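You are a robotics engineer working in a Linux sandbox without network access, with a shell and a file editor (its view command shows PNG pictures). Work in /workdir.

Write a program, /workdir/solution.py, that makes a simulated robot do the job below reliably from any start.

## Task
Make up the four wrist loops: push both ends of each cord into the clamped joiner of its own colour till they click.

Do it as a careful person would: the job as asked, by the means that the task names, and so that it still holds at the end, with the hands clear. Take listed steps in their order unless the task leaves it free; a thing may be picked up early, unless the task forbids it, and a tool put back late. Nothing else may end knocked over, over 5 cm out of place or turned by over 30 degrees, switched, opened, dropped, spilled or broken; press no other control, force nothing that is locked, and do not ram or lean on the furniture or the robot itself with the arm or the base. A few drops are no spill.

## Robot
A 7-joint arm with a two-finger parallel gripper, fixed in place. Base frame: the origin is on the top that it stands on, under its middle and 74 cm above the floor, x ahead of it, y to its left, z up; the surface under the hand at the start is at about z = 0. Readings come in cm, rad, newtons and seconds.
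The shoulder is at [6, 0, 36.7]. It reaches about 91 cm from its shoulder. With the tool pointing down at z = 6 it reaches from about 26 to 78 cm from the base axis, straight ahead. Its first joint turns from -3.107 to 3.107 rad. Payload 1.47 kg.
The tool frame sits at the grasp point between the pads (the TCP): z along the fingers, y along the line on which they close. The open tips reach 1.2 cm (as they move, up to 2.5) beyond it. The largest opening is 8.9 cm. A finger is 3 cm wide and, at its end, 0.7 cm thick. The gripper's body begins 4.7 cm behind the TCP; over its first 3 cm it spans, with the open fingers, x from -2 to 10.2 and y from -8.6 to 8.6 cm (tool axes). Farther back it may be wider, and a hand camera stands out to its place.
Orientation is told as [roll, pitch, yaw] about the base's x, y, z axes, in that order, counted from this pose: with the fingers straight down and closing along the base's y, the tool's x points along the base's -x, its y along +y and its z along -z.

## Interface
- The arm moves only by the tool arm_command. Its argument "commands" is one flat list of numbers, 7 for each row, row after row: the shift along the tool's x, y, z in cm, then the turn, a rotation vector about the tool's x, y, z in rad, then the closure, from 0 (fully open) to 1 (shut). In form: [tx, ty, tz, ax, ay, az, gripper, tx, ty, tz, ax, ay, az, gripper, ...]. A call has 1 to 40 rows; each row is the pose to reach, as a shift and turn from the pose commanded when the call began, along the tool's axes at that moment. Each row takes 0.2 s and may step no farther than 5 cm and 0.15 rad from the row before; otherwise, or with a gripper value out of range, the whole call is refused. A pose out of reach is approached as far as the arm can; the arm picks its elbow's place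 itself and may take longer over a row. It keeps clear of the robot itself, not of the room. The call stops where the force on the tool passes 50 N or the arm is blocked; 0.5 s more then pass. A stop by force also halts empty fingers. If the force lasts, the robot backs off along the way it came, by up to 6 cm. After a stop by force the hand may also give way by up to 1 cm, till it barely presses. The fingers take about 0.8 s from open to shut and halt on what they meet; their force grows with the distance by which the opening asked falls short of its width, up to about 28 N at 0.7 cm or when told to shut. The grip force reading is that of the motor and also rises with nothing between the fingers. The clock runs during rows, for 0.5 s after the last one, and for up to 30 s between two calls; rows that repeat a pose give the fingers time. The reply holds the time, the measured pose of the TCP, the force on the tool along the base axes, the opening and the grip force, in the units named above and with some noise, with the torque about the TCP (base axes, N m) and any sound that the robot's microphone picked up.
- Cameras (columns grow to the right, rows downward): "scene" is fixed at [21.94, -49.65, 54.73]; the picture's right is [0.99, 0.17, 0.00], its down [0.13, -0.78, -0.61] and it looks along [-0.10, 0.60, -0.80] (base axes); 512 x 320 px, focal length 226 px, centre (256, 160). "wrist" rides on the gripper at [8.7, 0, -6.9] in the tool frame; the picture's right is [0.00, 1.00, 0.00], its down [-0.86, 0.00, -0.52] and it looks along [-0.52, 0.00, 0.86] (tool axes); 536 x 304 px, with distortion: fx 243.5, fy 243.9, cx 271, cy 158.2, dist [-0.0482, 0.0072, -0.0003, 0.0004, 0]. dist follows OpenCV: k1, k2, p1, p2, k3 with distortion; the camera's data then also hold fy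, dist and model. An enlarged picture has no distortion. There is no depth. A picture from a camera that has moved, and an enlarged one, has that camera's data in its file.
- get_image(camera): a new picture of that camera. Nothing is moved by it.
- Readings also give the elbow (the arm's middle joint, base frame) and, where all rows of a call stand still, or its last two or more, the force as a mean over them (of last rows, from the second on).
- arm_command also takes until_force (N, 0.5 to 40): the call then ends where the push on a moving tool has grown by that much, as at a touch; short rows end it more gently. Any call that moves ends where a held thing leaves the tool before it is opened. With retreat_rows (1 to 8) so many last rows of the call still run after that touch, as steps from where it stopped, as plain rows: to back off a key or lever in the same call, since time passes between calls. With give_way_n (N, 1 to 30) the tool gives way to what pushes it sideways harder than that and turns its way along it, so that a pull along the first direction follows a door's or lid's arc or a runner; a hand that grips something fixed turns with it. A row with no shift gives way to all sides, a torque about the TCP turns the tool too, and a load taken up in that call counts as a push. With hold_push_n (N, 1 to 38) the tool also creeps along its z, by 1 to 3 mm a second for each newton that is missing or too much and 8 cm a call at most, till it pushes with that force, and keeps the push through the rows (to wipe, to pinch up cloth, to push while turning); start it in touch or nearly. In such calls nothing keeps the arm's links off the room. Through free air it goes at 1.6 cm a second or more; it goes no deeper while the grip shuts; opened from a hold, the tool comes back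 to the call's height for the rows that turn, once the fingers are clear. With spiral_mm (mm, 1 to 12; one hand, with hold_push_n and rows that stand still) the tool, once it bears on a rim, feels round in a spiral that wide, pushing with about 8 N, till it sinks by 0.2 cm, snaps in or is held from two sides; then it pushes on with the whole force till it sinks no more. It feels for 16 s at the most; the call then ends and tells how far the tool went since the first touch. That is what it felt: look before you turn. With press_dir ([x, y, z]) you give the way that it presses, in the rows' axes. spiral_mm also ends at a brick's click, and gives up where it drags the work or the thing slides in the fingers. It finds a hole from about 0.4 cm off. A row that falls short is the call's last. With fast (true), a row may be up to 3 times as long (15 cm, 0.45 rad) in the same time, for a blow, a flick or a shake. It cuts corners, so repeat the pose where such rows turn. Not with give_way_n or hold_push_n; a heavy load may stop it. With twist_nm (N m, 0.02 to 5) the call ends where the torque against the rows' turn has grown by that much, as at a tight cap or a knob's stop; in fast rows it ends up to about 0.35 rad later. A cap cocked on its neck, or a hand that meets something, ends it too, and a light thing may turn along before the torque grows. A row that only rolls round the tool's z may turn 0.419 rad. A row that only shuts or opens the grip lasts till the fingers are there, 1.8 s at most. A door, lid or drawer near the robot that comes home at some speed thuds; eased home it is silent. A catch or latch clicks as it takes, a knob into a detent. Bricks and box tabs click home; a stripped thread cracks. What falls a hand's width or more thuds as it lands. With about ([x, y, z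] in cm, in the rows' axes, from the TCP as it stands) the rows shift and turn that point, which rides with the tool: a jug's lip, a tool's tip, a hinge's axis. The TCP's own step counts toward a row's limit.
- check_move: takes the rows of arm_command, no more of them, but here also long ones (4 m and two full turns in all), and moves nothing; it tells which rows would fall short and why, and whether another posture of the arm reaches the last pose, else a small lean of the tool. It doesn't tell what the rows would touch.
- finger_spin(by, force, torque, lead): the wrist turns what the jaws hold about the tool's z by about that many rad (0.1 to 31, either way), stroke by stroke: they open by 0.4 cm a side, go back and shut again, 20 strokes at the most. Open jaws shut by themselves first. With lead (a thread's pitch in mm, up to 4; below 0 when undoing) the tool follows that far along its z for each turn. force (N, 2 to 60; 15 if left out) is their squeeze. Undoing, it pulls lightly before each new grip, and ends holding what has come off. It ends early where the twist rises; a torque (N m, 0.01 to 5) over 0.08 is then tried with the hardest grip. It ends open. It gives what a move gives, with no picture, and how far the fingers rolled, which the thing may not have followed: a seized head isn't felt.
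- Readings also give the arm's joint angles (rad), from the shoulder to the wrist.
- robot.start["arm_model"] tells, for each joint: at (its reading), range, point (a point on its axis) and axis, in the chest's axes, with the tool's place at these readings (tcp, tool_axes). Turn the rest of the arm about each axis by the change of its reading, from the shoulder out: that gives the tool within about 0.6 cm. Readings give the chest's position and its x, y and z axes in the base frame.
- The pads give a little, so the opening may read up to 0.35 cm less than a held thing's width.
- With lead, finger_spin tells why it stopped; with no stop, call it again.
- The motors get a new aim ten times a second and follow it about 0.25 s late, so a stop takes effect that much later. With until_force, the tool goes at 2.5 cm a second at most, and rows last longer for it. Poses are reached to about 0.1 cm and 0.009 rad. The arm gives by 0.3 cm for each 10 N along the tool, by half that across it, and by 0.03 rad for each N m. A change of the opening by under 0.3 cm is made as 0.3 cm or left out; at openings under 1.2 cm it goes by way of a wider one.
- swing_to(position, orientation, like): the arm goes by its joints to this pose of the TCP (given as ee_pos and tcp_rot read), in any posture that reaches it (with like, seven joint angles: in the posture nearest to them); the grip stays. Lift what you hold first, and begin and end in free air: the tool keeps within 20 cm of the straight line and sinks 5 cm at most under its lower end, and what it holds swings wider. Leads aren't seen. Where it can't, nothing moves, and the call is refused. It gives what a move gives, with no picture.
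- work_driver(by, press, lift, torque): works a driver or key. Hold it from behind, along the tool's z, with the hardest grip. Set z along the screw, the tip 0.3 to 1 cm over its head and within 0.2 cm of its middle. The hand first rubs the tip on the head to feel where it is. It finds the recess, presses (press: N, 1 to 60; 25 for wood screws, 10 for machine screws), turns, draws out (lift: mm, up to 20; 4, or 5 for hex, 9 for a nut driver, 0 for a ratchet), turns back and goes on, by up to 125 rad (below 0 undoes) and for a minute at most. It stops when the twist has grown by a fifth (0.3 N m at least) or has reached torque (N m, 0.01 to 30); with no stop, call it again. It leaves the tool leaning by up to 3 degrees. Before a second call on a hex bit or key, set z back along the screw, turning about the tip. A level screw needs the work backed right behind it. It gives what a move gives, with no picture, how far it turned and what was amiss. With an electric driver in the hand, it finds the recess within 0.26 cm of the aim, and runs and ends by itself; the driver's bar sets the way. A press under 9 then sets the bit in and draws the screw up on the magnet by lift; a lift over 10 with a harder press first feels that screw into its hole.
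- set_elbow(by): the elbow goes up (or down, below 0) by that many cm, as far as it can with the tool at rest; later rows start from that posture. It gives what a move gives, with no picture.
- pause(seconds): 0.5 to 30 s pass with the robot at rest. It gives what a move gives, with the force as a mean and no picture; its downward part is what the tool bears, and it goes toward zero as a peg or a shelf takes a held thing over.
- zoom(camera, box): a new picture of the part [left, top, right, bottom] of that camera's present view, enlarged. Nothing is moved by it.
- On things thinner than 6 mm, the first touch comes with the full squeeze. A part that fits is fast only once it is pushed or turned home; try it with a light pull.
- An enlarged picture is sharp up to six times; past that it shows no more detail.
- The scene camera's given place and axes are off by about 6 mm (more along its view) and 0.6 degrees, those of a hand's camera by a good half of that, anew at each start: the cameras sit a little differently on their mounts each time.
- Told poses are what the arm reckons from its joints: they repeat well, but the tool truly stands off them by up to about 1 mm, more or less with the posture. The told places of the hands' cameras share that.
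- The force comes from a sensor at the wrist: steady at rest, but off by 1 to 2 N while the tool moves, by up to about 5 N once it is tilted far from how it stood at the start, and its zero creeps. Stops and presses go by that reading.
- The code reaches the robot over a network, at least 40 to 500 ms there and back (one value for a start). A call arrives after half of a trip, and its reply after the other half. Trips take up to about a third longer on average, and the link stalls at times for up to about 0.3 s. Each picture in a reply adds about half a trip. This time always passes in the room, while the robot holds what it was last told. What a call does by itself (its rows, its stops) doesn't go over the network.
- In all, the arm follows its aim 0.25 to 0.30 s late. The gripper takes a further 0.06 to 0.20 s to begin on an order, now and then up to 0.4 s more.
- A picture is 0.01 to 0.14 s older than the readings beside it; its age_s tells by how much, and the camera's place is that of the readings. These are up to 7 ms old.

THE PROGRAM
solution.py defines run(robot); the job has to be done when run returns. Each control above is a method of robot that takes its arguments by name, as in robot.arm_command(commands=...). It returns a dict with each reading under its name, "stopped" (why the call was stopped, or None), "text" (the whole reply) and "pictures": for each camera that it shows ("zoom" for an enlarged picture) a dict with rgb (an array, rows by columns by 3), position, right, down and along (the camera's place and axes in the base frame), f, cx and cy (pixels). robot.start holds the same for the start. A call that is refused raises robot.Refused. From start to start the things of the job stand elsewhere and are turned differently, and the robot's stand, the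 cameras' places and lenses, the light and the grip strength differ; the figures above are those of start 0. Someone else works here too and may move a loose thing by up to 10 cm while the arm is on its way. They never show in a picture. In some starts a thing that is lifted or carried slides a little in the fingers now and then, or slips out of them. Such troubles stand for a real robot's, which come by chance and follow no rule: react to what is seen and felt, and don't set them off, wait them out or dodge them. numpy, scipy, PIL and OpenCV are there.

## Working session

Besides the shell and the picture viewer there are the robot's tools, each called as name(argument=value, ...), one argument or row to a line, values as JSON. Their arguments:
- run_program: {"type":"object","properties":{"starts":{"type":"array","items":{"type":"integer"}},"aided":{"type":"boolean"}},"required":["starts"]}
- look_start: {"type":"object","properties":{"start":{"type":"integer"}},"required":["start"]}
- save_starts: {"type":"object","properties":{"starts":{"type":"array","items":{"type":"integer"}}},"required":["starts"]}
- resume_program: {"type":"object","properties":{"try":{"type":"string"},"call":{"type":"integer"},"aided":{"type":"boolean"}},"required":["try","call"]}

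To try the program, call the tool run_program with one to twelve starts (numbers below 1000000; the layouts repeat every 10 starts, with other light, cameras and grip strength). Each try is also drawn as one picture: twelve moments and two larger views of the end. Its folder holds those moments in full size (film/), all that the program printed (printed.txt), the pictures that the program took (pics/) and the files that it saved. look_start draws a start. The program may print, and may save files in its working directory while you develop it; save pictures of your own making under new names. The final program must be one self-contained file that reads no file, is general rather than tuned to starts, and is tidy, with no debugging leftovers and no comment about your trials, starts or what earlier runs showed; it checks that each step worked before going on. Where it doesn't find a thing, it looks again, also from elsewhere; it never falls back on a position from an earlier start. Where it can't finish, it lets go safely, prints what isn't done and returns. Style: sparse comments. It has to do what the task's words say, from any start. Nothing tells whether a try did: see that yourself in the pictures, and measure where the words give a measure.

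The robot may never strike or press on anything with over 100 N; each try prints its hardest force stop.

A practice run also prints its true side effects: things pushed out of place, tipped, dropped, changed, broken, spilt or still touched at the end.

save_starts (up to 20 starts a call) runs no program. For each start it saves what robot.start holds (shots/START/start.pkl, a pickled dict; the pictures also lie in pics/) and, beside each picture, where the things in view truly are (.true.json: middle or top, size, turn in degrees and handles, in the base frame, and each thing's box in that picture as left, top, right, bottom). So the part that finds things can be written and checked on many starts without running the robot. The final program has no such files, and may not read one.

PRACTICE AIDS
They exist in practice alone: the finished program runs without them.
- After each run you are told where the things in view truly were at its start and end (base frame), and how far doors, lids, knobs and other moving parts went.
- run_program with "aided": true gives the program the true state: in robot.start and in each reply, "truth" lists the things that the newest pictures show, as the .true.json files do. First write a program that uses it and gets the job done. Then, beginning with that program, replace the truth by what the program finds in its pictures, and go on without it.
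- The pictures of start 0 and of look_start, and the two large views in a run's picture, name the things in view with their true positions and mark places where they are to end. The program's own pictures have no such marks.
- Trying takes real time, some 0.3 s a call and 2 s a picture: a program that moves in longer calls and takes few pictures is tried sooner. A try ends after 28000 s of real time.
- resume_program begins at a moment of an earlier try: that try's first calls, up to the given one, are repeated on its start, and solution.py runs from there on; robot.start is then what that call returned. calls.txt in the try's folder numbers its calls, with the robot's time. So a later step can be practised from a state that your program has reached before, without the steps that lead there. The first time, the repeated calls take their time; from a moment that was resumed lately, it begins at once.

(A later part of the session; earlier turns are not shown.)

```bash
cd /workdir && cat -n parts/e_job.py | sed -n 1,280p
```

```text
     1	
     2	
     3	class Trouble(Exception):
     4	    """The job cannot go on."""
     5	
     6	
     7	def patch_of(centre, radius):
     8	    return np.array([centre + radius * share * heading(angle)
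     9	                     for angle in np.arange(8) * np.pi / 4 for share in (0.4, 0.7, 1.0)]) * [1, 1, 0]
    10	
    11	
    12	class Job:
    13	    def __init__(self, robot):
    14	        self.robot = robot
    15	        self.arm = Arm(robot)
    16	        self.rail = None
    17	        self.seated = {colour: [] for colour in COLOURS}
    18	        self.plugs = {colour: [] for colour in COLOURS}
    19	        self.points = np.zeros((0, 4))
    20	        self.setbacks = dict.fromkeys(COLOURS, 0)
    21	        self.chance = np.random.default_rng(0)
    22	
    23	    def has_room(self, position, axes):
    24	        """Whether the hand keeps off the stand, the card behind the rail and whatever is beyond the work."""
    25	        hand = position + HAND @ axes.T
    26	        along, out = self.rail.local(hand)
    27	        behind = np.where(abs(along) < 28, np.minimum(7 + 0.35 * hand[:, 2], 15), 15)
    28	        return np.all((out > -behind) & (polar(hand)[0] < 86) & ((stand_distance(hand) > 1) | (hand[:, 2] > 15)))
    29	
    30	    def suits(self, position, axes):
    31	        """Whether a pose seems within the arm's range."""
    32	        span, back = fold(position, axes)
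    33	        twist = twist_at(position, np.arctan2(-axes[0, 1], axes[1, 1]))
    34	        return (LEAST_TWIST <= twist <= MOST_TWIST and LEAST_SPAN - 0.3 < span < MOST_SPAN + 0.3
    35	                and back < ELBOW_BACK + 1 and self.has_room(position, axes))
    36	
    37	    def rest_station(self):
    38	        """In free air before the rail, with the upper arm upright."""
    39	        return SHOULDER + heading(polar(self.rail.place(0, 20))[1]) * 42 + UP * 20, self.rail.yaw, 0.0
    40	
    41	    def way_to(self, *stations):
    42	        """Stations that lead to these ones with room all the way, or None."""
    43	        for way in (stations, (self.rest_station(), *stations)):
    44	            if all(self.has_room(*pose) for pose in self.arm.route(way)[2:]) and self.arm.can_travel(*way):
    45	                return way
    46	
    47	    def go(self, station, *further):
    48	        """Goes to a station, provided that the further ones can be reached from it."""
    49	        arm = self.arm
    50	        arm.rise()
    51	        way = None if arm.strain > 1.3 else self.way_to(station, *further)
    52	        if way is None and arm.strain > 0.6:
    53	            position, yaw, lean = self.rest_station()
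    54	            arm.travel((position, None, lean))
    55	            if arm.position[2] > position[2] - 4:
    56	                arm.swing_upright(yaw)
    57	            way = self.way_to(station, *further)
    58	        return way is not None and not arm.travel(*way[:len(way) - len(further)], rest=1)
    59	
    60	    def hover_over(self, spot, yaw):
    61	        return self.go((spot * [1, 1, 0] + UP * HOVER_HEIGHT, yaw, 0.0), (spot * [1, 1, 0] + UP * FINGER_TIP, yaw, 0.0))
    62	
    63	    def locate_rail(self):
    64	        arm = self.arm
    65	        found = [find_rail(View(picture)) for picture in self.robot.start["pictures"].values()]
    66	        self.rail, fit = max(found, key=lambda result: result[1])
    67	        radius, bearing = polar(arm.position)
    68	        height = UP * max(arm.position[2], 26)
    69	        radius = np.clip(radius, 38, 55)
    70	        for swing in (-0.5, 0.0, -1.0, -1.5, 0.4):
    71	            if fit > 0.35:
    72	                break
    73	            arm.travel((SHOULDER + heading(swing) * radius + height, None, 0.0), rest=1)
    74	            self.rail, fit = max((find_rail(arm.picture(camera)) for camera in ("scene", "wrist")), key=lambda r: r[1])
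    75	        if fit <= 0.35:
    76	            raise Trouble("the joiners were not found")
    77	        front = SHOULDER + heading(polar(self.rail.place(0, 16))[1]) * radius + height
    78	        arm.travel((front, None, 0.0), (front, self.rail.yaw, 0.0))
    79	        arm.swing_upright(self.rail.yaw)
    80	        arm.travel(arm.camera_station(self.rail.middle - 2 * self.rail.inward, self.rail.yaw, 0.0, 32), rest=1)
    81	        closer, closer_fit = find_rail(arm.picture())
    82	        if closer_fit > 0.3:
    83	            self.rail = closer
    84	
    85	    def measure_rail(self):
    86	        """Sights the holes from several sides, to place them and the hand camera exactly."""
    87	        arm, sightings = self.arm, []
    88	        views = [(0, 0.6, 0.35, 20), (-1, -0.6, 0.35, 19), (-1, 0.0, 0.1, 18), (1, 0.0, 0.6, 16), (1, 0.6, 0.2, 19),
    89	                 (1, -0.6, 0.35, 19), (0, 0.0, 0.4, 17), (0, -0.5, 0.2, 18), (-1, 0.3, 0.5, 18), (1, 0.0, 0.1, 18)]
    90	        for count, (slot, swing, lean, distance) in enumerate(views, 1):
    91	            rail = self.rail
    92	            target = rail.middle + rail.along * slot * JOINER_PITCH
    93	            if not self.go(arm.camera_station(target, rail.yaw + swing, lean, distance)):
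    94	                continue
    95	            colours = COLOURS[slot + 1:slot + 3]
    96	            view = arm.close_up([rail.hole(colour, side) for colour in colours for side in (-1, 1)], 25)
    97	            sightings += [(view, colour, side, pixel) for colour in colours
    98	                          for side, pixel in find_holes(view, rail, colour, 1.2).items()]
    99	            if count >= 6 and len(sightings) >= 16:
   100	                rail, mount, error = adjust(sightings, rail)
   101	                if error < 0.05:
   102	                    self.rail, arm.mount = rail, mount
   103	                    return
   104	        raise Trouble("the joiners' holes could not be measured")
   105	
   106	    def lookouts(self, spots):
   107	        """Stations for seeing these spots close and from above, the best first."""
   108	        arm, rated = self.arm, []
   109	        target = spots.mean(0)
   110	        outward = heading(polar(target)[1])
   111	        hidden = arm.hand_mask()
   112	        for swing, lean, distance, shift in itertools.product(
   113	                (0, 0.5, -0.5, 1, -1, 1.6, -1.6, 2.2, -2.2), (-0.45, -0.22, 0), (18, 22, 26, 31), (0, 5, 10, 15, -6, -12)):
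   114	            station = arm.camera_station(target + outward * shift, self.rail.yaw + swing, lean, distance)
   115	            position, axes = station[0], tool_axes(*station[1:])
   116	            if position[2] < TRAVEL_HEIGHT or polar(position)[0] < 23 or not self.suits(position, axes):
   117	                continue
   118	            camera = arm.camera_at(position, axes)
   119	            camera.hidden = hidden
   120	            rays = spots - camera.position
   121	            coarseness = np.mean(rays @ camera.axes[:, 2] * np.linalg.norm(rays, axis=1)) / camera.position[2]
   122	            rated.append((10 * (1 - camera.shows(spots).mean()) + coarseness / 10 + 0.3 * abs(swing), station))
   123	        return [station for _, station in sorted(rated, key=lambda pair: pair[0])]
   124	
   125	    def look_at(self, spots):
   126	        if any(self.go(station) for station in self.lookouts(spots)[:8]):
   127	            centre = spots.mean(0)
   128	            self.remember(Sight(self.arm.close_up(spots, 25), self.rail, centre, 28))
   129	
   130	    def remember(self, sight):
   131	        self.points = np.vstack([self.points[~sight.covers(self.points, 1.0)], sight.cords()])
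   132	        for colour in COLOURS:
   133	            loose = 2 - len(self.seated[colour])
   134	            found = sight.plugs(colour) if loose else []
   135	            kept = [plug for plug in self.plugs[colour] if not sight.covers(plug.middle[None], 3.2)[0]
   136	                    and all(np.linalg.norm(plug.middle - other.middle) > 1.5 for other in found)]
   137	            self.plugs[colour] = (found + kept)[:loose]
   138	
   139	    def cord(self, colour):
   140	        return self.points[self.points[:, 3] == COLOURS.index(colour)]
   141	
   142	    def forget(self, colour):
   143	        self.points = self.points[self.points[:, 3] != COLOURS.index(colour)]
   144	        self.plugs[colour] = []
   145	
   146	    def knows(self, colour):
   147	        return len(self.plugs[colour]) + len(self.seated[colour]) == 2
   148	
   149	    def survey(self, colours, near):
   150	        """Looks the table over, outward from a point, till the ends of these cords are found."""
   151	        targets = [self.rail.place(along, out) for along, out in
   152	                   ((-33, 18), (-22, 8), (-14, 18), (0, 12), (16, 18), (26, 4), (36, 14))]
   153	        for target in sorted(targets, key=lambda point: apart(point, near)):
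   154	            if all(self.knows(colour) for colour in colours):
   155	                break
   156	            self.look_at(patch_of(target + self.chance.uniform(-2, 2, 3), 13))
   157	
   158	    def find_again(self, colour, near):
   159	        """Looks for a cord that has moved, first where it should lie."""
   160	        self.forget(colour)
   161	        self.look_at(patch_of(near, 13))
   162	        for _ in range(2):
   163	            cord = self.cord(colour)
   164	            if self.knows(colour) or not len(cord):
   165	                break
   166	            away = np.linalg.norm(cord[:, :2] - near[:2], axis=1)
   167	            near = np.append(cord[np.argmax(away), :2], 0)
   168	            self.look_at(patch_of(near, 10))
   169	        self.survey([colour], near)
   170	
   171	    def crowding(self, colour):
   172	        """Low for a cord that lies near the rail's middle and whose loop would cover no other."""
   173	        own = self.cord(colour)
   174	        if not len(own):
   175	            return 1e3
   176	        loose = [index for index, other in enumerate(COLOURS) if other != colour and len(self.seated[other]) < 2]
   177	        along, out = self.rail.local(self.points[np.isin(self.points[:, 3], loose)])
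   178	        covered = (abs(along - self.rail.local(self.rail.joiner(colour))[0]) < 4) & (out < 17)
   179	        return abs(np.median(self.rail.local(own)[0])) + min(0.3 * covered.sum(), 15)
   180	
   181	    def free_width(self, points, middle, yaw, behind=1.6):
   182	        """How far either side of a grip at middle stays clear of these cord points."""
   183	        ahead, aside = Plug(*middle[:2], yaw).local(points)
   184	        near = (abs(ahead) < behind + 0.3) & (abs(aside) > 0.62)
   185	        return np.min(abs(aside[near]), initial=9.0)
   186	
   187	    def grip_yaw(self, plug):
   188	        """The plug's own yaw, or the nearest one from which the wrist can turn it the short way."""
   189	        final = twist_at(self.rail.middle, self.rail.yaw)
   190	        twist = final + wrap(twist_at(plug.middle, plug.yaw) - final)
   191	        change = np.clip(twist, LEAST_TWIST + 0.05, MOST_TWIST - 0.05) - twist
   192	        if abs(change) < 0.35:
   193	            return plug.yaw + change
   194	        return plug.yaw if abs(twist - final) > np.pi - 0.6 else None
   195	
   196	    def grip_for(self, plug, points):
   197	        """The centre, tool axes and opening for taking a plug by its barrel; None where there is no room."""
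   198	        yaw = self.grip_yaw(plug)
   199	        free = self.free_width(points, plug.place(-GRIP_BACK, 0.0), plug.yaw)
   200	        corners = plug.place(np.array([-2.7, -2.7, 0.5, 0.5]), np.array([-1.8, 1.8, -1.8, 1.8]))
   201	        if yaw is None or free < 1.4 or self.rail.distance(corners).min() < 0.3:
   202	            return None
   203	        centre = plug.place(-GRIP_BACK / 3, 0.0) - heading(yaw) * GRIP_BACK * 2 / 3
   204	        axes = eased(centre + UP * 2.2, tool_axes(yaw), heading(yaw))
   205	        roll = abs(axes[2, 1])
   206	        grip = centre, axes, max(min(2 * free - 2.3, 2.4 - 5 * roll), 1.6)
   207	        return grip if roll < 0.17 and self.suits(*pose_round(*grip)) else None
   208	
   209	    def natural_side(self, colour, plug):
   210	        """The hole that leaves the loop untwisted: the end with the cord on its right goes in on the left."""
   211	        if self.seated[colour]:
   212	            return -self.seated[colour][0]
   213	        rest = [other.middle for other in self.plugs[colour] if other is not plug] or self.cord(colour)
   214	        return 1 if np.sum(np.clip(plug.local(rest)[1], -3, 3)) > 0 else -1
   215	
   216	    def grip_plug(self, colour, plug):
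   217	        """Takes a plug by its barrel; returns where its middle sits in the tool's axes, or None."""
   218	        arm = self.arm
   219	        sight = Sight(arm.close_up(patch_of(plug.middle, 3.5), 10), self.rail, plug.middle, 7, 0.05)
   220	        found = [other for other in sight.plugs(colour)
   221	                 if apart(other.middle, plug.middle) < 2 and abs(wrap(other.yaw - plug.yaw)) < 0.5]
   222	        if not found:
   223	            return None
   224	        plug = min(found, key=lambda other: apart(other.middle, plug.middle))
   225	        grip = self.grip_for(plug, sight.cords())
   226	        table = grip and arm.shut_round(*grip, gap=0.18)
   227	        if table is None or not 0.85 < arm.width < 1.15:
   228	            arm.open_to(1.8)
   229	            return None
   230	        return arm.true_axes.T @ (plug.middle + UP * table - arm.true_position) * [1, 0, 1]
   231	
   232	    def set_down(self, opening=2.2):
   233	        """Lays what the fingers hold on the table under them and lifts the hand away."""
   234	        arm = self.arm
   235	        arm.straight(arm.position * [1, 1, 0] + UP * (FINGER_TIP + 0.35), step=1.0, until_force=4)
   236	        arm.open_to(opening)
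   237	        arm.rise()
   238	
   239	    def carry(self, colour, side, middle):
   240	        """Brings the held plug round the front of the other loops, to stand before its hole."""
   241	        arm, rail = self.arm, self.rail
   242	        slot = rail.local(rail.hole(colour, side))[0]
   243	        along, out = rail.local(arm.position)
   244	        way = [(rail.place(slot, 9, TRAVEL_HEIGHT), rail.yaw, 0.0)]
   245	        made = [rail.local(rail.joiner(other))[0] for other in COLOURS if self.seated[other]]
   246	        if not self.seated[colour] and any((loop - slot) * (loop - along) < 0 for loop in made):
   247	            way.insert(0, (rail.place(slot, 20, TRAVEL_HEIGHT), rail.yaw, 0.0))
   248	        if not self.seated[colour] and out < 8 and abs(along) > 15:
   249	            way.insert(0, (rail.place(along, 14, TRAVEL_HEIGHT), None, 0.0))
   250	        way.append((rail.place(slot, 8, rail.middle[2] + middle[2]), rail.yaw, 0.0))
   251	        way = [station for station in way[:-1] if polar(station[0])[0] > 23] + way[-1:]
   252	        return not (arm.rise(until_force=8) or arm.travel(*way, rest=1, until_force=8)) and arm.width > 0.85
   253	
   254	    def check_grip(self, middle):
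   255	        """Where the held plug's tip is in the tool's axes; None if the plug has shifted too far."""
   256	        arm = self.arm
   257	        expected, axis = arm.true_position + arm.true_axes @ middle, -arm.true_axes[:, 0]
   258	        view = arm.close_up([expected - 2.6 * axis, expected + 3 * axis], 4)
   259	        (ahead, aside, pitch), misfit = held_plug(view, expected, arm.true_axes)
   260	        self.info = (ahead, aside, pitch, misfit)
   261	        if misfit > 0.1 or abs(pitch) > 0.2 or not -0.3 < ahead < 0.5:
   262	            return None
   263	        return middle + [np.clip(ahead, -0.15, 0.15) - ahead - PLUG_TIP, aside, 0]
   264	
   265	    def push_axes(self, hole):
   266	        rail = self.rail
   267	        return eased(hole + 2.2 * UP - 2 * rail.inward, tool_axes(rail.yaw), rail.inward)
   268	
   269	    def line_up(self, hole, tip):
   270	        """Sets the tip just before the hole as the camera sees it; returns the hole's place."""
   271	        arm, rail = self.arm, self.rail
   272	        axes = self.push_axes(hole)
   273	        if arm.straight(hole - 1.5 * rail.inward - axes @ tip, axes, step=1.0, rest=1, until_force=5):
   274	            return None
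   275	        score, points = rim_scores(arm.close_up(hole, 10), rail, hole, 0.3, 0.3)
   276	        self.info = (score.max(), rail.along @ (point_at(points, peak(score)) - hole), point_at(points, peak(score))[2] - hole[2])
   277	        if score.max() > 0.4:
   278	            hole = hole + rail.along * (rail.along @ (point_at(points, peak(score)) - hole))
   279	        position = hole - 0.25 * rail.inward - axes @ tip
   280	        arm.straight(position, axes, step=0.5, rest=1)
```

```bash
cd /workdir && cat -n parts/e_job.py | sed -n 281,520p
```

```text
   281	        arm.settle(position, axes)
   282	        return hole
   283	
   284	    def press(self, hole, tip, from_behind=False):
   285	        """Pushes in small steps with the tool kept level; returns whether it clicked, and the tip's depth."""
   286	        arm, inward = self.arm, self.rail.inward
   287	        axes = self.push_axes(hole)
   288	        arm.straight(arm.position, rest=2, loaded=True)
   289	        idle, aside = arm.force, np.zeros(3)
   290	        arm.sounds.clear()
   291	        for _ in range(30):
   292	            level = turn(0.7 * Rotation.from_matrix(axes @ arm.true_axes.T).as_rotvec())
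   293	            shift = aside + inward * (0.18 - aside @ inward)
   294	            stopped = arm.straight(arm.position + shift, level @ arm.axes, rest=2, loaded=True)
   295	            load, offset = arm.force - idle, arm.true_position + arm.true_axes @ tip - hole
   296	            push, depth = -load @ inward, offset @ inward
   297	            # A plug held by its barrel guides the hand; one pushed from behind must be kept on its axis.
   298	            aside = -0.7 * offset if from_behind else 0.013 * load
   299	            hardest = 38 if from_behind else 14 if depth < ENTERED else 25
   300	            if arm.heard_click() or stopped or depth > PIN_LENGTH + 0.25 or push > hardest:
   301	                break
   302	        arm.straight(arm.true_position, arm.true_axes, rest=1, loaded=True)
   303	        return arm.heard_click(), depth
   304	
   305	    def rear_push(self, hole, tip):
   306	        """Takes a half-seated plug by its tapered tail, where the pads cannot slip, and pushes it home."""
   307	        arm, axes = self.arm, self.push_axes(hole)
   308	        for back in (4.15, 4.55, 4.95):
   309	            arm.open_to(1.6)
   310	            arm.settle(hole - axes @ [-back, *tip[1:]], axes)
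   311	            arm.open_to(0)
   312	            if arm.width < 0.9:
   313	                break
   314	        if arm.width < 0.2:
   315	            return False
   316	        reach = FINGER_HALF_WIDTH + PLUG_TIP + np.interp(arm.width, [0.62, 1.0], [1.75, 1.15])
   317	        width = arm.width
   318	        clicked, depth = self.press(hole, np.array([-reach, *tip[1:]]), from_behind=True)
   319	        return clicked or (depth > PIN_LENGTH - 0.1 and arm.width < width + 0.05)
   320	
   321	    def push_home(self, hole, tip):
   322	        clicked, depth = self.press(hole, tip)
   323	        return clicked or (depth > ENTERED and self.arm.width > 0.85 and self.rear_push(hole, tip))
   324	
   325	    def fit_end(self, colour, plug):
   326	        """One try at taking a plug from under the hand into its hole."""
   327	        arm = self.arm
   328	        side = self.natural_side(colour, plug)
   329	        middle = self.grip_plug(colour, plug)
   330	        if middle is None:
   331	            return False
   332	        tip = self.check_grip(middle) if self.carry(colour, side, middle) else None
   333	        hole = None if tip is None else self.line_up(self.rail.hole(colour, side), tip)
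   334	        if hole is not None and self.push_home(hole, tip):
   335	            self.seated[colour].append(side)
   336	            arm.open_to(1.6)
   337	            arm.rise()
   338	            return True
   339	        out = self.rail.local(arm.position)[1]
   340	        if out < 8 and arm.straight(arm.position - self.rail.inward * (9 - out), step=0.5, until_force=12):
   341	            arm.open_to(1.6)
   342	            arm.rise()
   343	        else:
   344	            self.set_down()
   345	        return False
   346	
   347	    def loose_ends(self, colour):
   348	        """A cord's loose plugs, and the places where a stretch of it passes out of sight."""
   349	        cord = self.cord(colour)
   350	        seeds = cord[self.chance.integers(len(cord), size=2)] if len(cord) else []
   351	        paths = [trace(cord, seed, seed[2] + flip) for seed in seeds for flip in (0, np.pi)]
   352	        ends = [Plug(*path[-1, :3]) for path in paths if len(path)]
   353	        known = [plug.middle for plug in self.plugs[colour]] + [self.rail.joiner(colour)] * len(self.seated[colour])
   354	        return self.plugs[colour] + [end for end in ends if all(apart(end.middle, place) > 7 for place in known)]
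   355	
   356	    def pinch_axes(self, spot, yaw):
   357	        """The tool's axes for pinching a cord here, or None."""
   358	        axes = eased(spot + UP * FINGER_TIP, tool_axes(yaw))
   359	        return axes if abs(axes[2, 1]) < 0.12 and abs(axes[2, 0]) < 0.3 and self.suits(*pose_round(spot, axes, 1.8)) else None
   360	
   361	    def best_move(self, colour, end, path, yaw):
   362	        """The cost, goal and turn of the best move for the last point of a path that starts at an end."""
   363	        rail, spot = self.rail, np.append(path[-1, :2], 0)
   364	        x, y, spin = (a.ravel() for a in np.meshgrid(*[np.arange(-24.0, 25, 2)] * 2, np.arange(-2.4, 2.5, 0.3)))
   365	        shift = np.column_stack([x, y, 0 * x])
   366	        bearing = np.arctan2(*(end.middle - spot)[1::-1])
   367	        *passing, plug = (spot + share * shift + apart(end.middle, spot) * heading(bearing + share * spin)
   368	                          for share in (0.3, 0.6, 1.0))
   369	        goal, moved = spot + shift, apart(plug, end.middle)
   370	        carried = cKDTree(np.vstack([path[:, :2], end.place(np.arange(-1.5, 2, 0.5), 0.0)[:, :2]]))
   371	        lying = cKDTree(np.vstack([self.points[carried.query(self.points[:, :2])[0] > 0.6, :2], rail.holes()[:, :2]]))
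   372	        cost = (0.25 * apart(goal, spot) + 1.5 * abs(spin) + 0.1 * apart(plug, rail.joiner(colour))
   373	                + 1.5 * abs(twist_at(plug, end.yaw + spin) - twist_at(rail.middle, rail.yaw))
   374	                + 4 * excess(lying.query(plug[:, :2])[0], 4) + 0.3 * excess(rail.local(goal)[1], 0, 18)
   375	                + 5 * (excess(polar(plug)[0], 25, 64) + excess(rail.local(plug)[1], 6, 24) + excess(moved, 4))
   376	                + 5 * excess(stand_distance(plug), 13) + 8 * np.sum([rail.distance(p) < 1 for p in passing], 0))
   377	        if self.seated[colour]:
   378	            reach = max(CORD_LENGTH - path[-1, 3] - 5, apart(spot, rail.joiner(colour)) - 1)
   379	            cost[apart(goal, rail.joiner(colour)) > reach] = np.inf
   380	        else:
   381	            cost += excess(-self.natural_side(colour, end) * end.local(plug)[1], 0)
   382	        twist = twist_at(spot, yaw) + spin - wrap(polar(goal)[1] - polar(spot)[1])
   383	        cost[excess(twist, LEAST_TWIST, MOST_TWIST) + excess(rail.local(goal)[1], 4, 26) > 0] = np.inf
   384	        cost += self.chance.uniform(0, 0.5 * self.setbacks[colour], len(cost))
   385	        for k in np.argsort(cost)[:200]:
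   386	            if np.isfinite(cost[k]) and self.suits(goal[k] + UP * FINGER_TIP, tool_axes(yaw + spin[k])):
   387	                return cost[k], goal[k], spin[k]
   388	        return np.inf, spot, 0.0
   389	
   390	    def moves(self, colour):
   391	        """Ways to bring an end to free table by pinching the cord behind it: spot, yaw, goal, turn; the best first."""
   392	        cord, rated = self.cord(colour), []
   393	        for end in self.loose_ends(colour):
   394	            path = trace(cord, end.place(-1.0, 0.0), end.yaw + np.pi)
   395	            for k in range(0, len(path), 2):
   396	                spot, length = np.append(path[k, :2], 0), path[k, 3]
   397	                free = self.free_width(self.points, spot, path[k, 2])
   398	                if (not 3 < length < 20 or free < 1.3 or in_line(cord, path[k], 1.7, 0.6).sum() < 8
   399	                        or self.rail.distance(spot) < 3 or self.rail.local(spot)[1] > TABLE_DEPTH - 2):
   400	                    continue
   401	                for yaw in (path[k, 2], path[k, 2] + np.pi):
   402	                    axes = self.pinch_axes(spot, yaw)
   403	                    if axes is not None:
   404	                        cost, goal, spin = self.best_move(colour, end, path[:k + 1], yaw)
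   405	                        cost += (0.4 * length + excess(length, 0, 11) + 4 * excess(free, 2.2) + 40 * abs(axes[2, 1])
   406	                                 + 8 * (end not in self.plugs[colour]) + self.chance.uniform(0, self.setbacks[colour]))
   407	                        rated.append((cost, (spot, yaw, goal, spin)))
   408	        return [move for cost, move in sorted(rated, key=lambda pair: pair[0]) if np.isfinite(cost)]
   409	
   410	    def pinch(self, colour, spot, yaw):
   411	        arm = self.arm
   412	        cord = Sight(arm.close_up(patch_of(spot, 3.5), 10), self.rail, spot, 7, 0.05, CORD_RADIUS).cords()
   413	        cord = cord[(cord[:, 3] == COLOURS.index(colour)) & (abs(wrap(2 * (cord[:, 2] - yaw))) < 1.4)]
   414	        if np.min(apart(cord, spot), initial=9) > 1.5:
   415	            return False
   416	        near = cord[apart(cord, cord[np.argmin(apart(cord, spot))]) < 1.3]
   417	        spot = np.append(near[:, :2].mean(0), CORD_RADIUS)
   418	        axes = self.pinch_axes(spot, yaw + np.angle(np.mean(np.exp(2j * (near[:, 2] - yaw)))) / 2)
   419	        if axes is None or arm.shut_round(spot, axes, 1.8, gap=0.0) is None or not 0.2 < arm.width < 0.8:
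   420	            arm.open_to(1.8)
   421	            return False
   422	        return True
   423	
   424	    def shift_cord(self, colour):
   425	        """Moves a cord so that one of its ends can be gripped; returns where to look for it next."""
   426	        arm = self.arm
   427	        for spot, yaw, goal, spin in self.moves(colour)[:12]:
   428	            if self.hover_over(spot, yaw):
   429	                if not self.pinch(colour, spot, yaw):
   430	                    return spot
   431	                if not arm.rise(DRAG_HEIGHT, until_force=8):
   432	                    arm.travel((goal + UP * DRAG_HEIGHT, yaw + spin, 0.0), until_force=8)
   433	                self.set_down(1.6)
   434	                return arm.position
   435	        return self.rail.joiner(colour) - self.rail.inward * 14
   436	
   437	    def reach_plug(self, colour):
   438	        """Takes the hand over the plug whose way to the joiner opens the cord's bend; returns it, or None."""
   439	        joiner = self.rail.joiner(colour)
   440	        for plug in sorted(self.plugs[colour], key=lambda plug: self.natural_side(colour, plug) * plug.local(joiner)[1]):
   441	            grip = self.grip_for(plug, self.points)
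   442	            if grip and self.hover_over(grip[0], self.grip_yaw(plug)):
   443	                return plug
   444	
   445	    def work_on(self, colour):
   446	        """One step towards a loop: fits an end if one can be gripped, or else moves the cord."""
   447	        plug = None if self.setbacks[colour] % 3 == 2 else self.reach_plug(colour)
   448	        front = self.rail.joiner(colour) - self.rail.inward * 14
   449	        if plug is None:
   450	            self.setbacks[colour] += 1
   451	            self.find_again(colour, self.shift_cord(colour))
   452	        elif not self.fit_end(colour, plug):
   453	            self.setbacks[colour] += 1
   454	            self.find_again(colour, self.arm.position)
   455	        elif len(self.seated[colour]) < 2:
   456	            self.setbacks[colour] = 0
   457	            self.find_again(colour, front + (plug.middle - front) * min(1, 17 / apart(plug.middle, front)))
   458	        else:
   459	            self.forget(colour)
   460	            self.look_at(patch_of(front + 4 * self.rail.inward, 11))
   461	
   462	    def empty_holes(self, colours):
   463	        """Looks down on these joiners; returns the holes, as (colour, side), that show no plug."""
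   464	        arm, rail = self.arm, self.rail
   465	        ends = [(colour, side) for colour in colours for side in (-1, 1)]
   466	        holes = np.array([rail.hole(*end) for end in ends])
   467	        barrels = holes[:, None] - np.arange(1.0, 1.7, 0.1)[:, None] * rail.inward
   468	        for swing, lean, behind in ((0.0, -0.25, 3.5), (1.4, 0.0, -2.0), (0.0, -0.3, 0.0)):
   469	            if self.go(arm.camera_station(holes.mean(0) + behind * rail.inward, rail.yaw + swing, lean, 20)):
   470	                view = arm.close_up(barrels.reshape(-1, 3), 25)
   471	                filled = unlike_wood(view, barrels).mean(1)
   472	                self.info = filled
   473	                return [end for end, share in zip(ends, filled) if share < 0.4]
   474	        return []
   475	
   476	    def recount(self):
   477	        """Strikes off the ends that have come out again; returns whether there were any."""
   478	        empty = self.empty_holes(COLOURS[:2]) + self.empty_holes(COLOURS[2:])
   479	        lost = [(colour, side) for colour, side in empty if side in self.seated[colour]]
   480	        for colour, side in lost:
   481	            self.seated[colour].remove(side)
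   482	            self.find_again(colour, self.rail.joiner(colour) - self.rail.inward * 10)
   483	        return bool(lost)
   484	
   485	    def make_loops(self):
   486	        self.arm.open_to(1.6)
   487	        self.survey(COLOURS, self.rail.place(-40, 10))
   488	        for _ in range(MOST_STEPS):
   489	            open_loops = [c for c in COLOURS if len(self.seated[c]) < 2 and self.setbacks[c] < MOST_SETBACKS]
   490	            if open_loops:
   491	                self.work_on(min(open_loops, key=lambda c: (self.setbacks[c] // 3, not self.seated[c], self.crowding(c))))
   492	            elif not self.recount():
   493	                return
   494	
   495	    def withdraw(self):
   496	        if self.arm.closure == 1:
   497	            self.set_down()
   498	        self.arm.rise()
   499	        if self.rail is not None:
   500	            self.go(self.rest_station())
   501	
   502	
   503	def run(robot):
   504	    job = Job(robot)
   505	    try:
   506	        job.locate_rail()
   507	        job.measure_rail()
   508	        job.make_loops()
   509	    except (Trouble, robot.Refused) as trouble:
   510	        print("Stopped:", trouble)
   511	    job.withdraw()
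   512	    for colour in COLOURS:
   513	        if len(job.seated[colour]) < 2:
   514	            print(f"Not done: the {colour} loop has {len(job.seated[colour])} of its 2 ends in.")
```

```bash
cd /workdir && ls runs | tail -20; ls runs/021_start44; cat runs/021_start44/printed.txt; cat build.sh ed.py plan.py
```

```text
018_start35
018_start36
018_start37
018_start38
018_start39
019_start30
019_start34
019_start37
019_start39
020_start4
021_start40
021_start41
021_start42
021_start43
021_start44
021_start45
021_start46
021_start47
021_start48
021_start49
calls.txt
dbg.pkl
film
film.png
pics
printed.txt
solution.py
trace.txt
[30-49] survey ((red black green blue) [ 19.84 -75.59   0.  ]) -> None 
== blue seated [] plugs (Plug(10.83 -60.00 215) Plug(8.12 -56.57 215)) pts 182 t 53.4
[52-59] grip_plug (blue Plug(10.83 -60.00 215)) -> [-1.16 -0.    2.19] 
[59-62] carry (blue -1 [-1.16 -0.    2.19]) -> True 
[62-63] check_grip ([-1.16 -0.    2.19]) -> [-2.91  0.06  2.19] (0.006 0.065 0.033 0.015)
[63-69] line_up ([  7.56 -26.     2.94] [-2.91  0.06  2.19]) -> [  7.56 -26.03   2.94] (0.6434402 -0.027 0.003)
[69-82] press ([  7.56 -26.03   2.94] [-2.91  0.06  2.19]) -> (True 1.130) 
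[95-121] survey ((blue) [ 24.95 -28.26   0.  ]) -> None 
[84-121] find_again (blue [ 16.65 -40.36   1.83]) -> None 
== blue seated [-1] plugs () pts 114 t 165.1
moves 28 (([ 22.4 -29.7   0. ] 3.178 [ 18.4 -33.7   0. ] 1.500))
[123-133] pinch (blue [ 22.4 -29.7   0. ] 3.178) -> True 
[121-139] shift_cord (blue) -> [ 18.16 -32.62   9.48] 
[146-146] survey ((blue) [ 20.96 -16.02   0.  ]) -> None 
[139-146] find_again (blue [ 18.16 -32.62   9.48]) -> None 
== blue seated [-1] plugs (Plug(20.19 -11.69 102)) pts 147 t 200.9
moves 35 (([ 21.08 -16.1    0.  ] 8.132 [ 23.08 -22.1    0.  ] 2.100))
STOP 153 straight<shut_round<pinch stopped in row 3: the arm was blocked (arm near the robot's body); the commanded pose is n
[150-154] pinch (blue [ 21.08 -16.1    0.  ] 8.132) -> False 
[146-154] shift_cord (blue) -> [ 21.08 -16.1    0.  ] 
[159-159] survey ((blue) [ 21.08 -16.1    0.  ]) -> None 
[154-159] find_again (blue [ 21.08 -16.1    0.  ]) -> None 
== blue seated [-1] plugs (Plug(20.12 -11.73 102)) pts 92 t 218.6
moves 17 (([ 21.57 -18.06   0.  ] 8.068 [ 23.57 -24.06   0.  ] 1.800))
[163-173] pinch (blue [ 21.57 -18.06   0.  ] 8.068) -> True 
[159-180] shift_cord (blue) -> [ 23.51 -24.02   9.5 ] 
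[184-184] survey ((blue) [ 23.51 -24.02   9.5 ]) -> None 
[180-184] find_again (blue [ 23.51 -24.02   9.5 ]) -> None 
== red seated [] plugs (Plug(25.85 -25.56 189) Plug(25.29 -21.28 190)) pts 101 t 255.8
[186-195] grip_plug (red Plug(25.85 -25.56 189)) -> [-1.16  0.    2.22] 
[195-198] carry (red -1 [-1.16  0.    2.22]) -> True 
[198-199] check_grip ([-1.16  0.    2.22]) -> [-2.91  0.08  2.22] (0.069 0.080 0.017 0.017)
[199-202] line_up ([  8.6  -48.78   2.94] [-2.91  0.08  2.22]) -> [  8.6  -48.79   2.94] (0.7731115 -0.007 0.013)
[202-214] press ([  8.6  -48.79   2.94] [-2.91  0.08  2.22]) -> (True 1.016) 
[222-222] survey ((red) [ 25.15 -30.04   1.01]) -> None 
[216-222] find_again (red [ 25.15 -30.04   1.01]) -> None 
== red seated [-1] plugs (Plug(24.84 -30.44 108)) pts 54 t 317.9
[226-233] grip_plug (red Plug(24.84 -30.44 108)) -> None 
[239-239] survey ((red) [ 25.14 -31.59   3.32]) -> None 
[233-239] find_again (red [ 25.14 -31.59   3.32]) -> None 
== red seated [-1] plugs (Plug(24.45 -31.09 93)) pts 49 t 341.7
[243-253] grip_plug (red Plug(24.45 -31.09 93)) -> [-1.16 -0.    2.21] 
[253-256] carry (red 1 [-1.16 -0.    2.21]) -> True 
[256-257] check_grip ([-1.16 -0.    2.21]) -> [-2.91  0.07  2.21] (0.001 0.067 0.017 0.011)
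[257-263] line_up ([  8.48 -46.18   2.94] [-2.91  0.07  2.21]) -> [  8.48 -46.18   2.94] (0.7700714 0.005 0.012)
[263-278] press ([  8.48 -46.18   2.94] [-2.91  0.07  2.21]) -> (True 1.174) 
== black seated [] plugs (Plug(5.73 -72.52 162) Plug(7.11 -68.35 162)) pts 154 t 406.0
[286-296] grip_plug (black Plug(7.11 -68.35 162)) -> [-1.07  0.    2.18] 
[296-300] carry (black 1 [-1.07  0.    2.18]) -> True 
[300-301] check_grip ([-1.07  0.    2.18]) -> [-2.82  0.06  2.18] (0.005 0.059 0.010 0.027)
[301-304] line_up ([  8.13 -38.59   2.94] [-2.82  0.06  2.18]) -> [  8.13 -38.58   2.94] (0.7855354 0.006 -0.004)
[304-318] press ([  8.13 -38.58   2.94] [-2.82  0.06  2.18]) -> (True 1.135) 
[329-329] survey ((black) [ 29.26 -52.64   0.  ]) -> None 
[320-329] find_again (black [ 14.36 -54.34   1.67]) -> None 
== black seated [1] plugs (Plug(29.24 -52.43 285)) pts 150 t 489.1
[333-343] grip_plug (black Plug(29.24 -52.43 285)) -> [-1.17  0.    2.21] 
[343-346] carry (black -1 [-1.17  0.    2.21]) -> True 
[346-347] check_grip ([-1.17  0.    2.21]) -> [-2.92  0.07  2.21] (0.066 0.065 -0.003 0.027)
[347-353] line_up ([  8.25 -41.19   2.94] [-2.92  0.07  2.21]) -> [  8.25 -41.2    2.94] (0.77695256 -0.015 0.013)
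[353-364] press ([  8.25 -41.2    2.94] [-2.92  0.07  2.21]) -> (True 0.944) 
== green seated [] plugs (Plug(16.55 -8.11 165) Plug(17.63 -3.81 164)) pts 134 t 548.2
moves 43 (([22.8  -9.89  0.  ] 9.123 [ 24.8  -21.89   0.  ] 0.900))
[372-380] pinch (green [22.8  -9.89  0.  ] 9.123) -> True 
[369-386] shift_cord (green) -> [ 24.81 -21.89   9.5 ] 
[395-395] survey ((green) [18.01 -6.09  0.  ]) -> None 
[386-395] find_again (green [ 24.81 -21.89   9.5 ]) -> None 
== green seated [] plugs (Plug(18.78 -6.68 146) Plug(19.56 -25.63 218)) pts 180 t 594.5
[397-407] grip_plug (green Plug(19.56 -25.63 218)) -> [-1.13 -0.    2.19] 
[407-409] carry (green -1 [-1.13 -0.    2.19]) -> True 
[409-410] check_grip ([-1.13 -0.    2.19]) -> [-2.88  0.02  2.19] (0.051 0.024 -0.032 0.012)
[410-416] line_up ([  7.9  -33.59   2.94] [-2.88  0.02  2.19]) -> [  7.9  -33.59   2.94] (0.63988876 0.001 0.011)
[416-428] press ([  7.9  -33.59   2.94] [-2.88  0.02  2.19]) -> (True 1.080) 
[433-433] survey ((green) [ 19.56 -25.63   0.5 ]) -> None 
[430-433] find_again (green [ 19.56 -25.63   0.5 ]) -> None 
== green seated [-1] plugs (Plug(19.57 -17.10 119)) pts 132 t 647.6
[436-446] grip_plug (green Plug(19.57 -17.10 119)) -> [-1.01  0.    2.2 ] 
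[446-449] carry (green 1 [-1.01  0.    2.2 ]) -> True 
[449-450] check_grip ([-1.01  0.    2.2 ]) -> [-2.76  0.05  2.2 ] (-0.016 0.050 0.015 0.041)
[450-454] line_up ([  7.78 -31.     2.94] [-2.76  0.05  2.2 ]) -> [  7.78 -31.     2.94] (0.6499761 -0.003 -0.007)
[454-466] press ([  7.78 -31.     2.94] [-2.76  0.05  2.2 ]) -> (True 1.118) 
== blue seated [-1] plugs (Plug(13.64 -20.34 168)) pts 143 t 705.5
moves 44 (([ 18.99 -21.62   0.  ] 6.075 [ 22.99 -23.62   0.  ] 0.600))
[478-486] pinch (blue [ 18.99 -21.62   0.  ] 9.217) -> True 
[472-491] shift_cord (blue) -> [ 22.98 -23.63   9.51] 
[495-495] survey ((blue) [ 22.98 -23.63   9.51]) -> None 
[491-495] find_again (blue [ 22.98 -23.63   9.51]) -> None 
== blue seated [-1] plugs (Plug(14.07 -21.54 174)) pts 146 t 735.6
moves 13 (([ 20.54 -22.2    0.  ] 9.309 [ 24.54 -26.2    0.  ] -0.000))
[499-506] pinch (blue [ 20.54 -22.2    0.  ] 9.309) -> True 
[495-511] shift_cord (blue) -> [ 24.51 -26.18   9.5 ] 
[515-515] survey ((blue) [ 24.51 -26.18   9.5 ]) -> None 
[511-515] find_again (blue [ 24.51 -26.18   9.5 ]) -> None 
== blue seated [-1] plugs (Plug(17.67 -21.79 151)) pts 136 t 765.7
moves 31 (([ 22.52 -24.38   0.  ] 5.841 [ 20.52 -28.38   0.  ] -0.000))
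[524-531] pinch (blue [ 22.52 -24.38   0.  ] 5.841) -> True 
[515-536] shift_cord (blue) -> [ 20.53 -28.36   9.49] 
[555-555] survey ((blue) [ 10.63 -27.06   0.  ]) -> None 
[536-555] find_again (blue [ 20.53 -28.36   9.49]) -> None 
== blue seated [-1] plugs (Plug(15.55 -25.14 155)) pts 144 t 814.6
[558-568] grip_plug (blue Plug(15.55 -25.14 155)) -> [-1.14  0.    2.22] 
[568-570] carry (blue 1 [-1.14  0.    2.22]) -> True 
[570-571] check_grip ([-1.14  0.    2.22]) -> [-2.89  0.05  2.22] (0.080 0.055 0.043 0.009)
[571-577] line_up ([  7.44 -23.41   2.94] [-2.89  0.05  2.22]) -> [  7.44 -23.43   2.94] (0.6439472 -0.021 -0.000)
[577-587] press ([  7.44 -23.43   2.94] [-2.89  0.05  2.22]) -> (True 0.961) 
[592-595] empty_holes ((red black)) -> () [1. 1. 1. 1.]
[595-598] empty_holes ((green blue)) -> () [1. 1. 1. 1.]
END t 873.5 calls 601 pics 77 real 1528 failures {'red': 3, 'black': 2, 'green': 3, 'blue': 8}
cd /workdir; cat parts/[a-e]_*.py $1 parts/z_debug.py > solution.py; python3 -c "import ast;ast.parse(open('solution.py').read())"
def sub(s,a,b):
    assert s.count(a)==1,(s.count(a),a); return s.replace(a,b)
def cut(s,a,b,new):
    i=s.index(a); j=s.index(b,i) if b else len(s); return s[:i]+new+s[j:]
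# plan.py COLS run[:n] ...   draws state (from STATES if there, else the first survey) and planned actions
from dev import *
import re
G=code(); globals().update(G)
class R: start=pickle.load(open('shots/0/start.pkl','rb'))
def picture(job,title,colours=COLOURS,plan=True,sc=6):
    rail=job.rail; im=np.full((50*sc,100*sc,3),255,np.uint8); P=lambda p:tuple(int(x) for x in (np.array(rail.local(p))+[50,13])*sc)
    cv2.fillPoly(im,[np.int32([P(np.array([x,y])) for x,y in ((-13.5,-13),(14,-13),(14,21),(-13.5,21))])],(190,190,190))
    cv2.rectangle(im,P(rail.place(-17.5,-6)),P(rail.place(17.5,.5)),(190,210,230),-1); cv2.line(im,(0,43*sc),(100*sc,43*sc),(150,150,150))
    for r in (18.6,71): cv2.circle(im,P(SHOULDER),int(r*sc),(0,200,255),1)
    for p in job.points: cv2.circle(im,P(p),1,BGR[int(p[3])],-1)
    for k,c in enumerate(COLOURS):
        for s in (-1,1): cv2.circle(im,P(rail.hole(c,s)),4,BGR[k],-1 if s in job.seated[c] else 1)
        ok=[job.grip_for(p,job.points) is not None for p in job.plugs[c]]
        for p,o in zip(job.plugs[c],ok):
            cv2.arrowedLine(im,P(p.place(-1.75,0.)),P(p.place(1.75,0.)),BGR[k],2,tipLength=.3)
            if o: cv2.circle(im,P(p.middle),12,(0,180,255),1)
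        if plan and c in colours and not any(ok) and len(job.seated[c])<2:
            t=time.time(); M=job.moves(c); print(title,c,len(M),'%.1fs'%(time.time()-t),M[:1])
            for spot,yaw,goal,spin in M[:1]:
                cv2.arrowedLine(im,P(spot),P(goal),(255,0,255),1)
                own=job.cord(c); own=own[apart(own,spot)<12]
                cv2.line(im,P(goal-6*heading(yaw+spin)),P(goal+6*heading(yaw+spin)),(255,150,255),1); cv2.circle(im,P(goal-6*heading(yaw+spin)),3,(255,0,255),1)
    cv2.putText(im,title,(5,15),0,.5,(0,0,0),1); return im
def state(D,st):
    job=Job(R); job.rail=D['rail']; n,c,job.points,pl,job.seated,job.setbacks=st
    job.plugs={k:[Plug(*p) for p in v] for k,v in pl.items()}; return job
if __name__=='__main__':
  ims=[]
  for a in sys.argv[2:]:
    run=a.split(':')[0]; D=load(run,G)
    if 'states' in D:
        for st in D['states']:
            if ':' in a and not int(a.split(':')[1])<=st[0]<=int(a.split(':')[-1]): continue
            ims.append(picture(state(D,st),f'{run[-2:]}:{st[0]} {st[1]}',[st[1]]))
        continue
    job=Job(R); job.rail=D['rail']
    upto=int(re.search(r'\[\d+-(\d+)\] survey',open(f'runs/{run}/printed.txt').read())[1])
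    for n,a,*_ in D['sights']:
        v=D['views'][n]
        if n<=upto and v.who[1]=='look_at': job.remember(Sight(v,job.rail,*a))
    ims.append(picture(job,run+' '+' '.join(sorted(COLOURS,key=job.crowding))))
  c=int(sys.argv[1]); mont(ims,'pics/m.png',c,1800//c)
```

```bash
cd /workdir && python3 plan.py 3 021_start44 | cut -c1-200; sed -n 148,158p runs/021_start44/trace.txt | cut -c1-330
```

```text
44:121 blue blue 30 0.3s [(array([ 22.08, -29.7 ,   0.  ]), np.float64(3.12754487991333), array([ 20.08, -35.7 ,   0.  ]), np.float64(1.4999999999999978))]
44:146 blue blue 15 0.1s [(array([ 21.4 , -17.05,   0.  ]), np.float64(8.111301962529318), array([ 23.4 , -21.05,   0.  ]), np.float64(2.0999999999999974))]
44:159 blue blue 26 0.2s [(array([ 21.02, -16.14,   0.  ]), np.float64(8.132473055516378), array([ 23.02, -24.14,   0.  ]), np.float64(1.7999999999999976))]
44:369 green green 54 0.5s [(array([22.8 , -9.89,  0.  ]), np.float64(9.12307054201235), array([ 24.8 , -21.89,   0.  ]), np.float64(0.8999999999999981))]
44:472 blue blue 32 0.3s [(array([ 18.03, -21.34,   0.  ]), np.float64(5.959266336756297), array([ 22.03, -25.34,   0.  ]), np.float64(0.2999999999999985))]
44:495 blue blue 13 0.1s [(array([ 18.55, -21.98,   0.  ]), np.float64(6.2120961268716535), array([ 22.55, -25.98,   0.  ]), np.float64(-1.3322676295501878e-15))]
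148 204.3 travel<go<hover_over [25.42, -20.68, 12.22] [-0.002, 0.141, -2.956] F [0.5, 0.1, 0.3] w 1.56 0.1 q [-0.96, -0.14, 0.17, 2.94, 0.52, 0.29, -1.47] e [7.0, -1.0, 66.0]  
149 206.2 travel<go<hover_over [23.28, -18.41, 12.14] [0.002, 0.068, 2.585] F [-0.1, -0.4, 0.2] w 1.56 0.0 q [-1.15, -0.26, 0.47, 3.05, 0.47, 0.28, -0.58] e [7.0, 4.0, 66.0]  
150 208.4 travel<go<hover_over [21.11, -16.15, 12.01] [0.003, -0.007, 1.847] F [0.2, -0.1, 0.3] w 1.56 0.1 q [-1.2, -0.36, 0.57, 3.1, 0.5, 0.41, 0.16] e [6.0, 7.0, 66.0]  
151 zoom close_up<pinch<g 3.24 times; it has an f, cx and cy of its own 
152 210.2 open_to<shut_round<pinch [21.12, -16.14, 12.0] [0.001, -0.009, 1.847] F [0.07, -0.05, 0.25] w 1.84 0.1 q [-1.2, -0.36, 0.57, 3.09, 0.5, 0.41, 0.16] e [6.0, 7.0, 66.0]  
153 211.3 straight<shut_round<pinch [21.06, -16.16, 10.21] [0.004, -0.01, 1.835] F [0.5, -0.6, 0.3] w 1.84 0.0 q [-1.24, -0.22, 0.6, 3.09, 0.49, 0.28, 0.18] e [8.0, 3.0, 66.0]  stopped in row 3: the arm was blocked (arm near the robot's body); the commanded pose is n
154 212.2 open_to<pinch<g [21.08, -16.17, 10.23] [0.004, -0.01, 1.835] F [0.11, -0.2, 0.18] w 1.84 0.0 q [-1.24, -0.22, 0.6, 3.09, 0.49, 0.28, 0.18] e [8.0, 3.0, 66.0]  
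155 check_move can_travel<way_to<go every row is in reach 
156 214.6 travel<go<look_at [24.57, -20.81, 12.38] [0.0, 0.159, 2.702] F [1.0, 0.2, -0.2] w 1.84 0.1 q [-0.94, -0.18, 0.2, 3.02, 0.52, 0.16, -0.82] e [7.0, 1.0, 66.0]  
157 216.5 travel<go<look_at [27.39, -24.87, 14.12] [0.002, 0.306, -2.836] F [0.0, -0.2, -0.1] w 1.84 0.1 q [-0.76, -0.08, -0.18, 2.79, 0.72, 0.42, -1.9] e [7.0, -3.0, 66.0]  
158 218.6 travel<go<look_at [30.07, -29.03, 15.92] [-0.002, 0.452, -2.1] F [-0.7, -0.2, 0.4] w 1.84 0.0 q [-0.82, 0.18, -0.25, 2.37, 0.54, 0.93, -2.51] e [12.0, -8.0, 65.0]  
```

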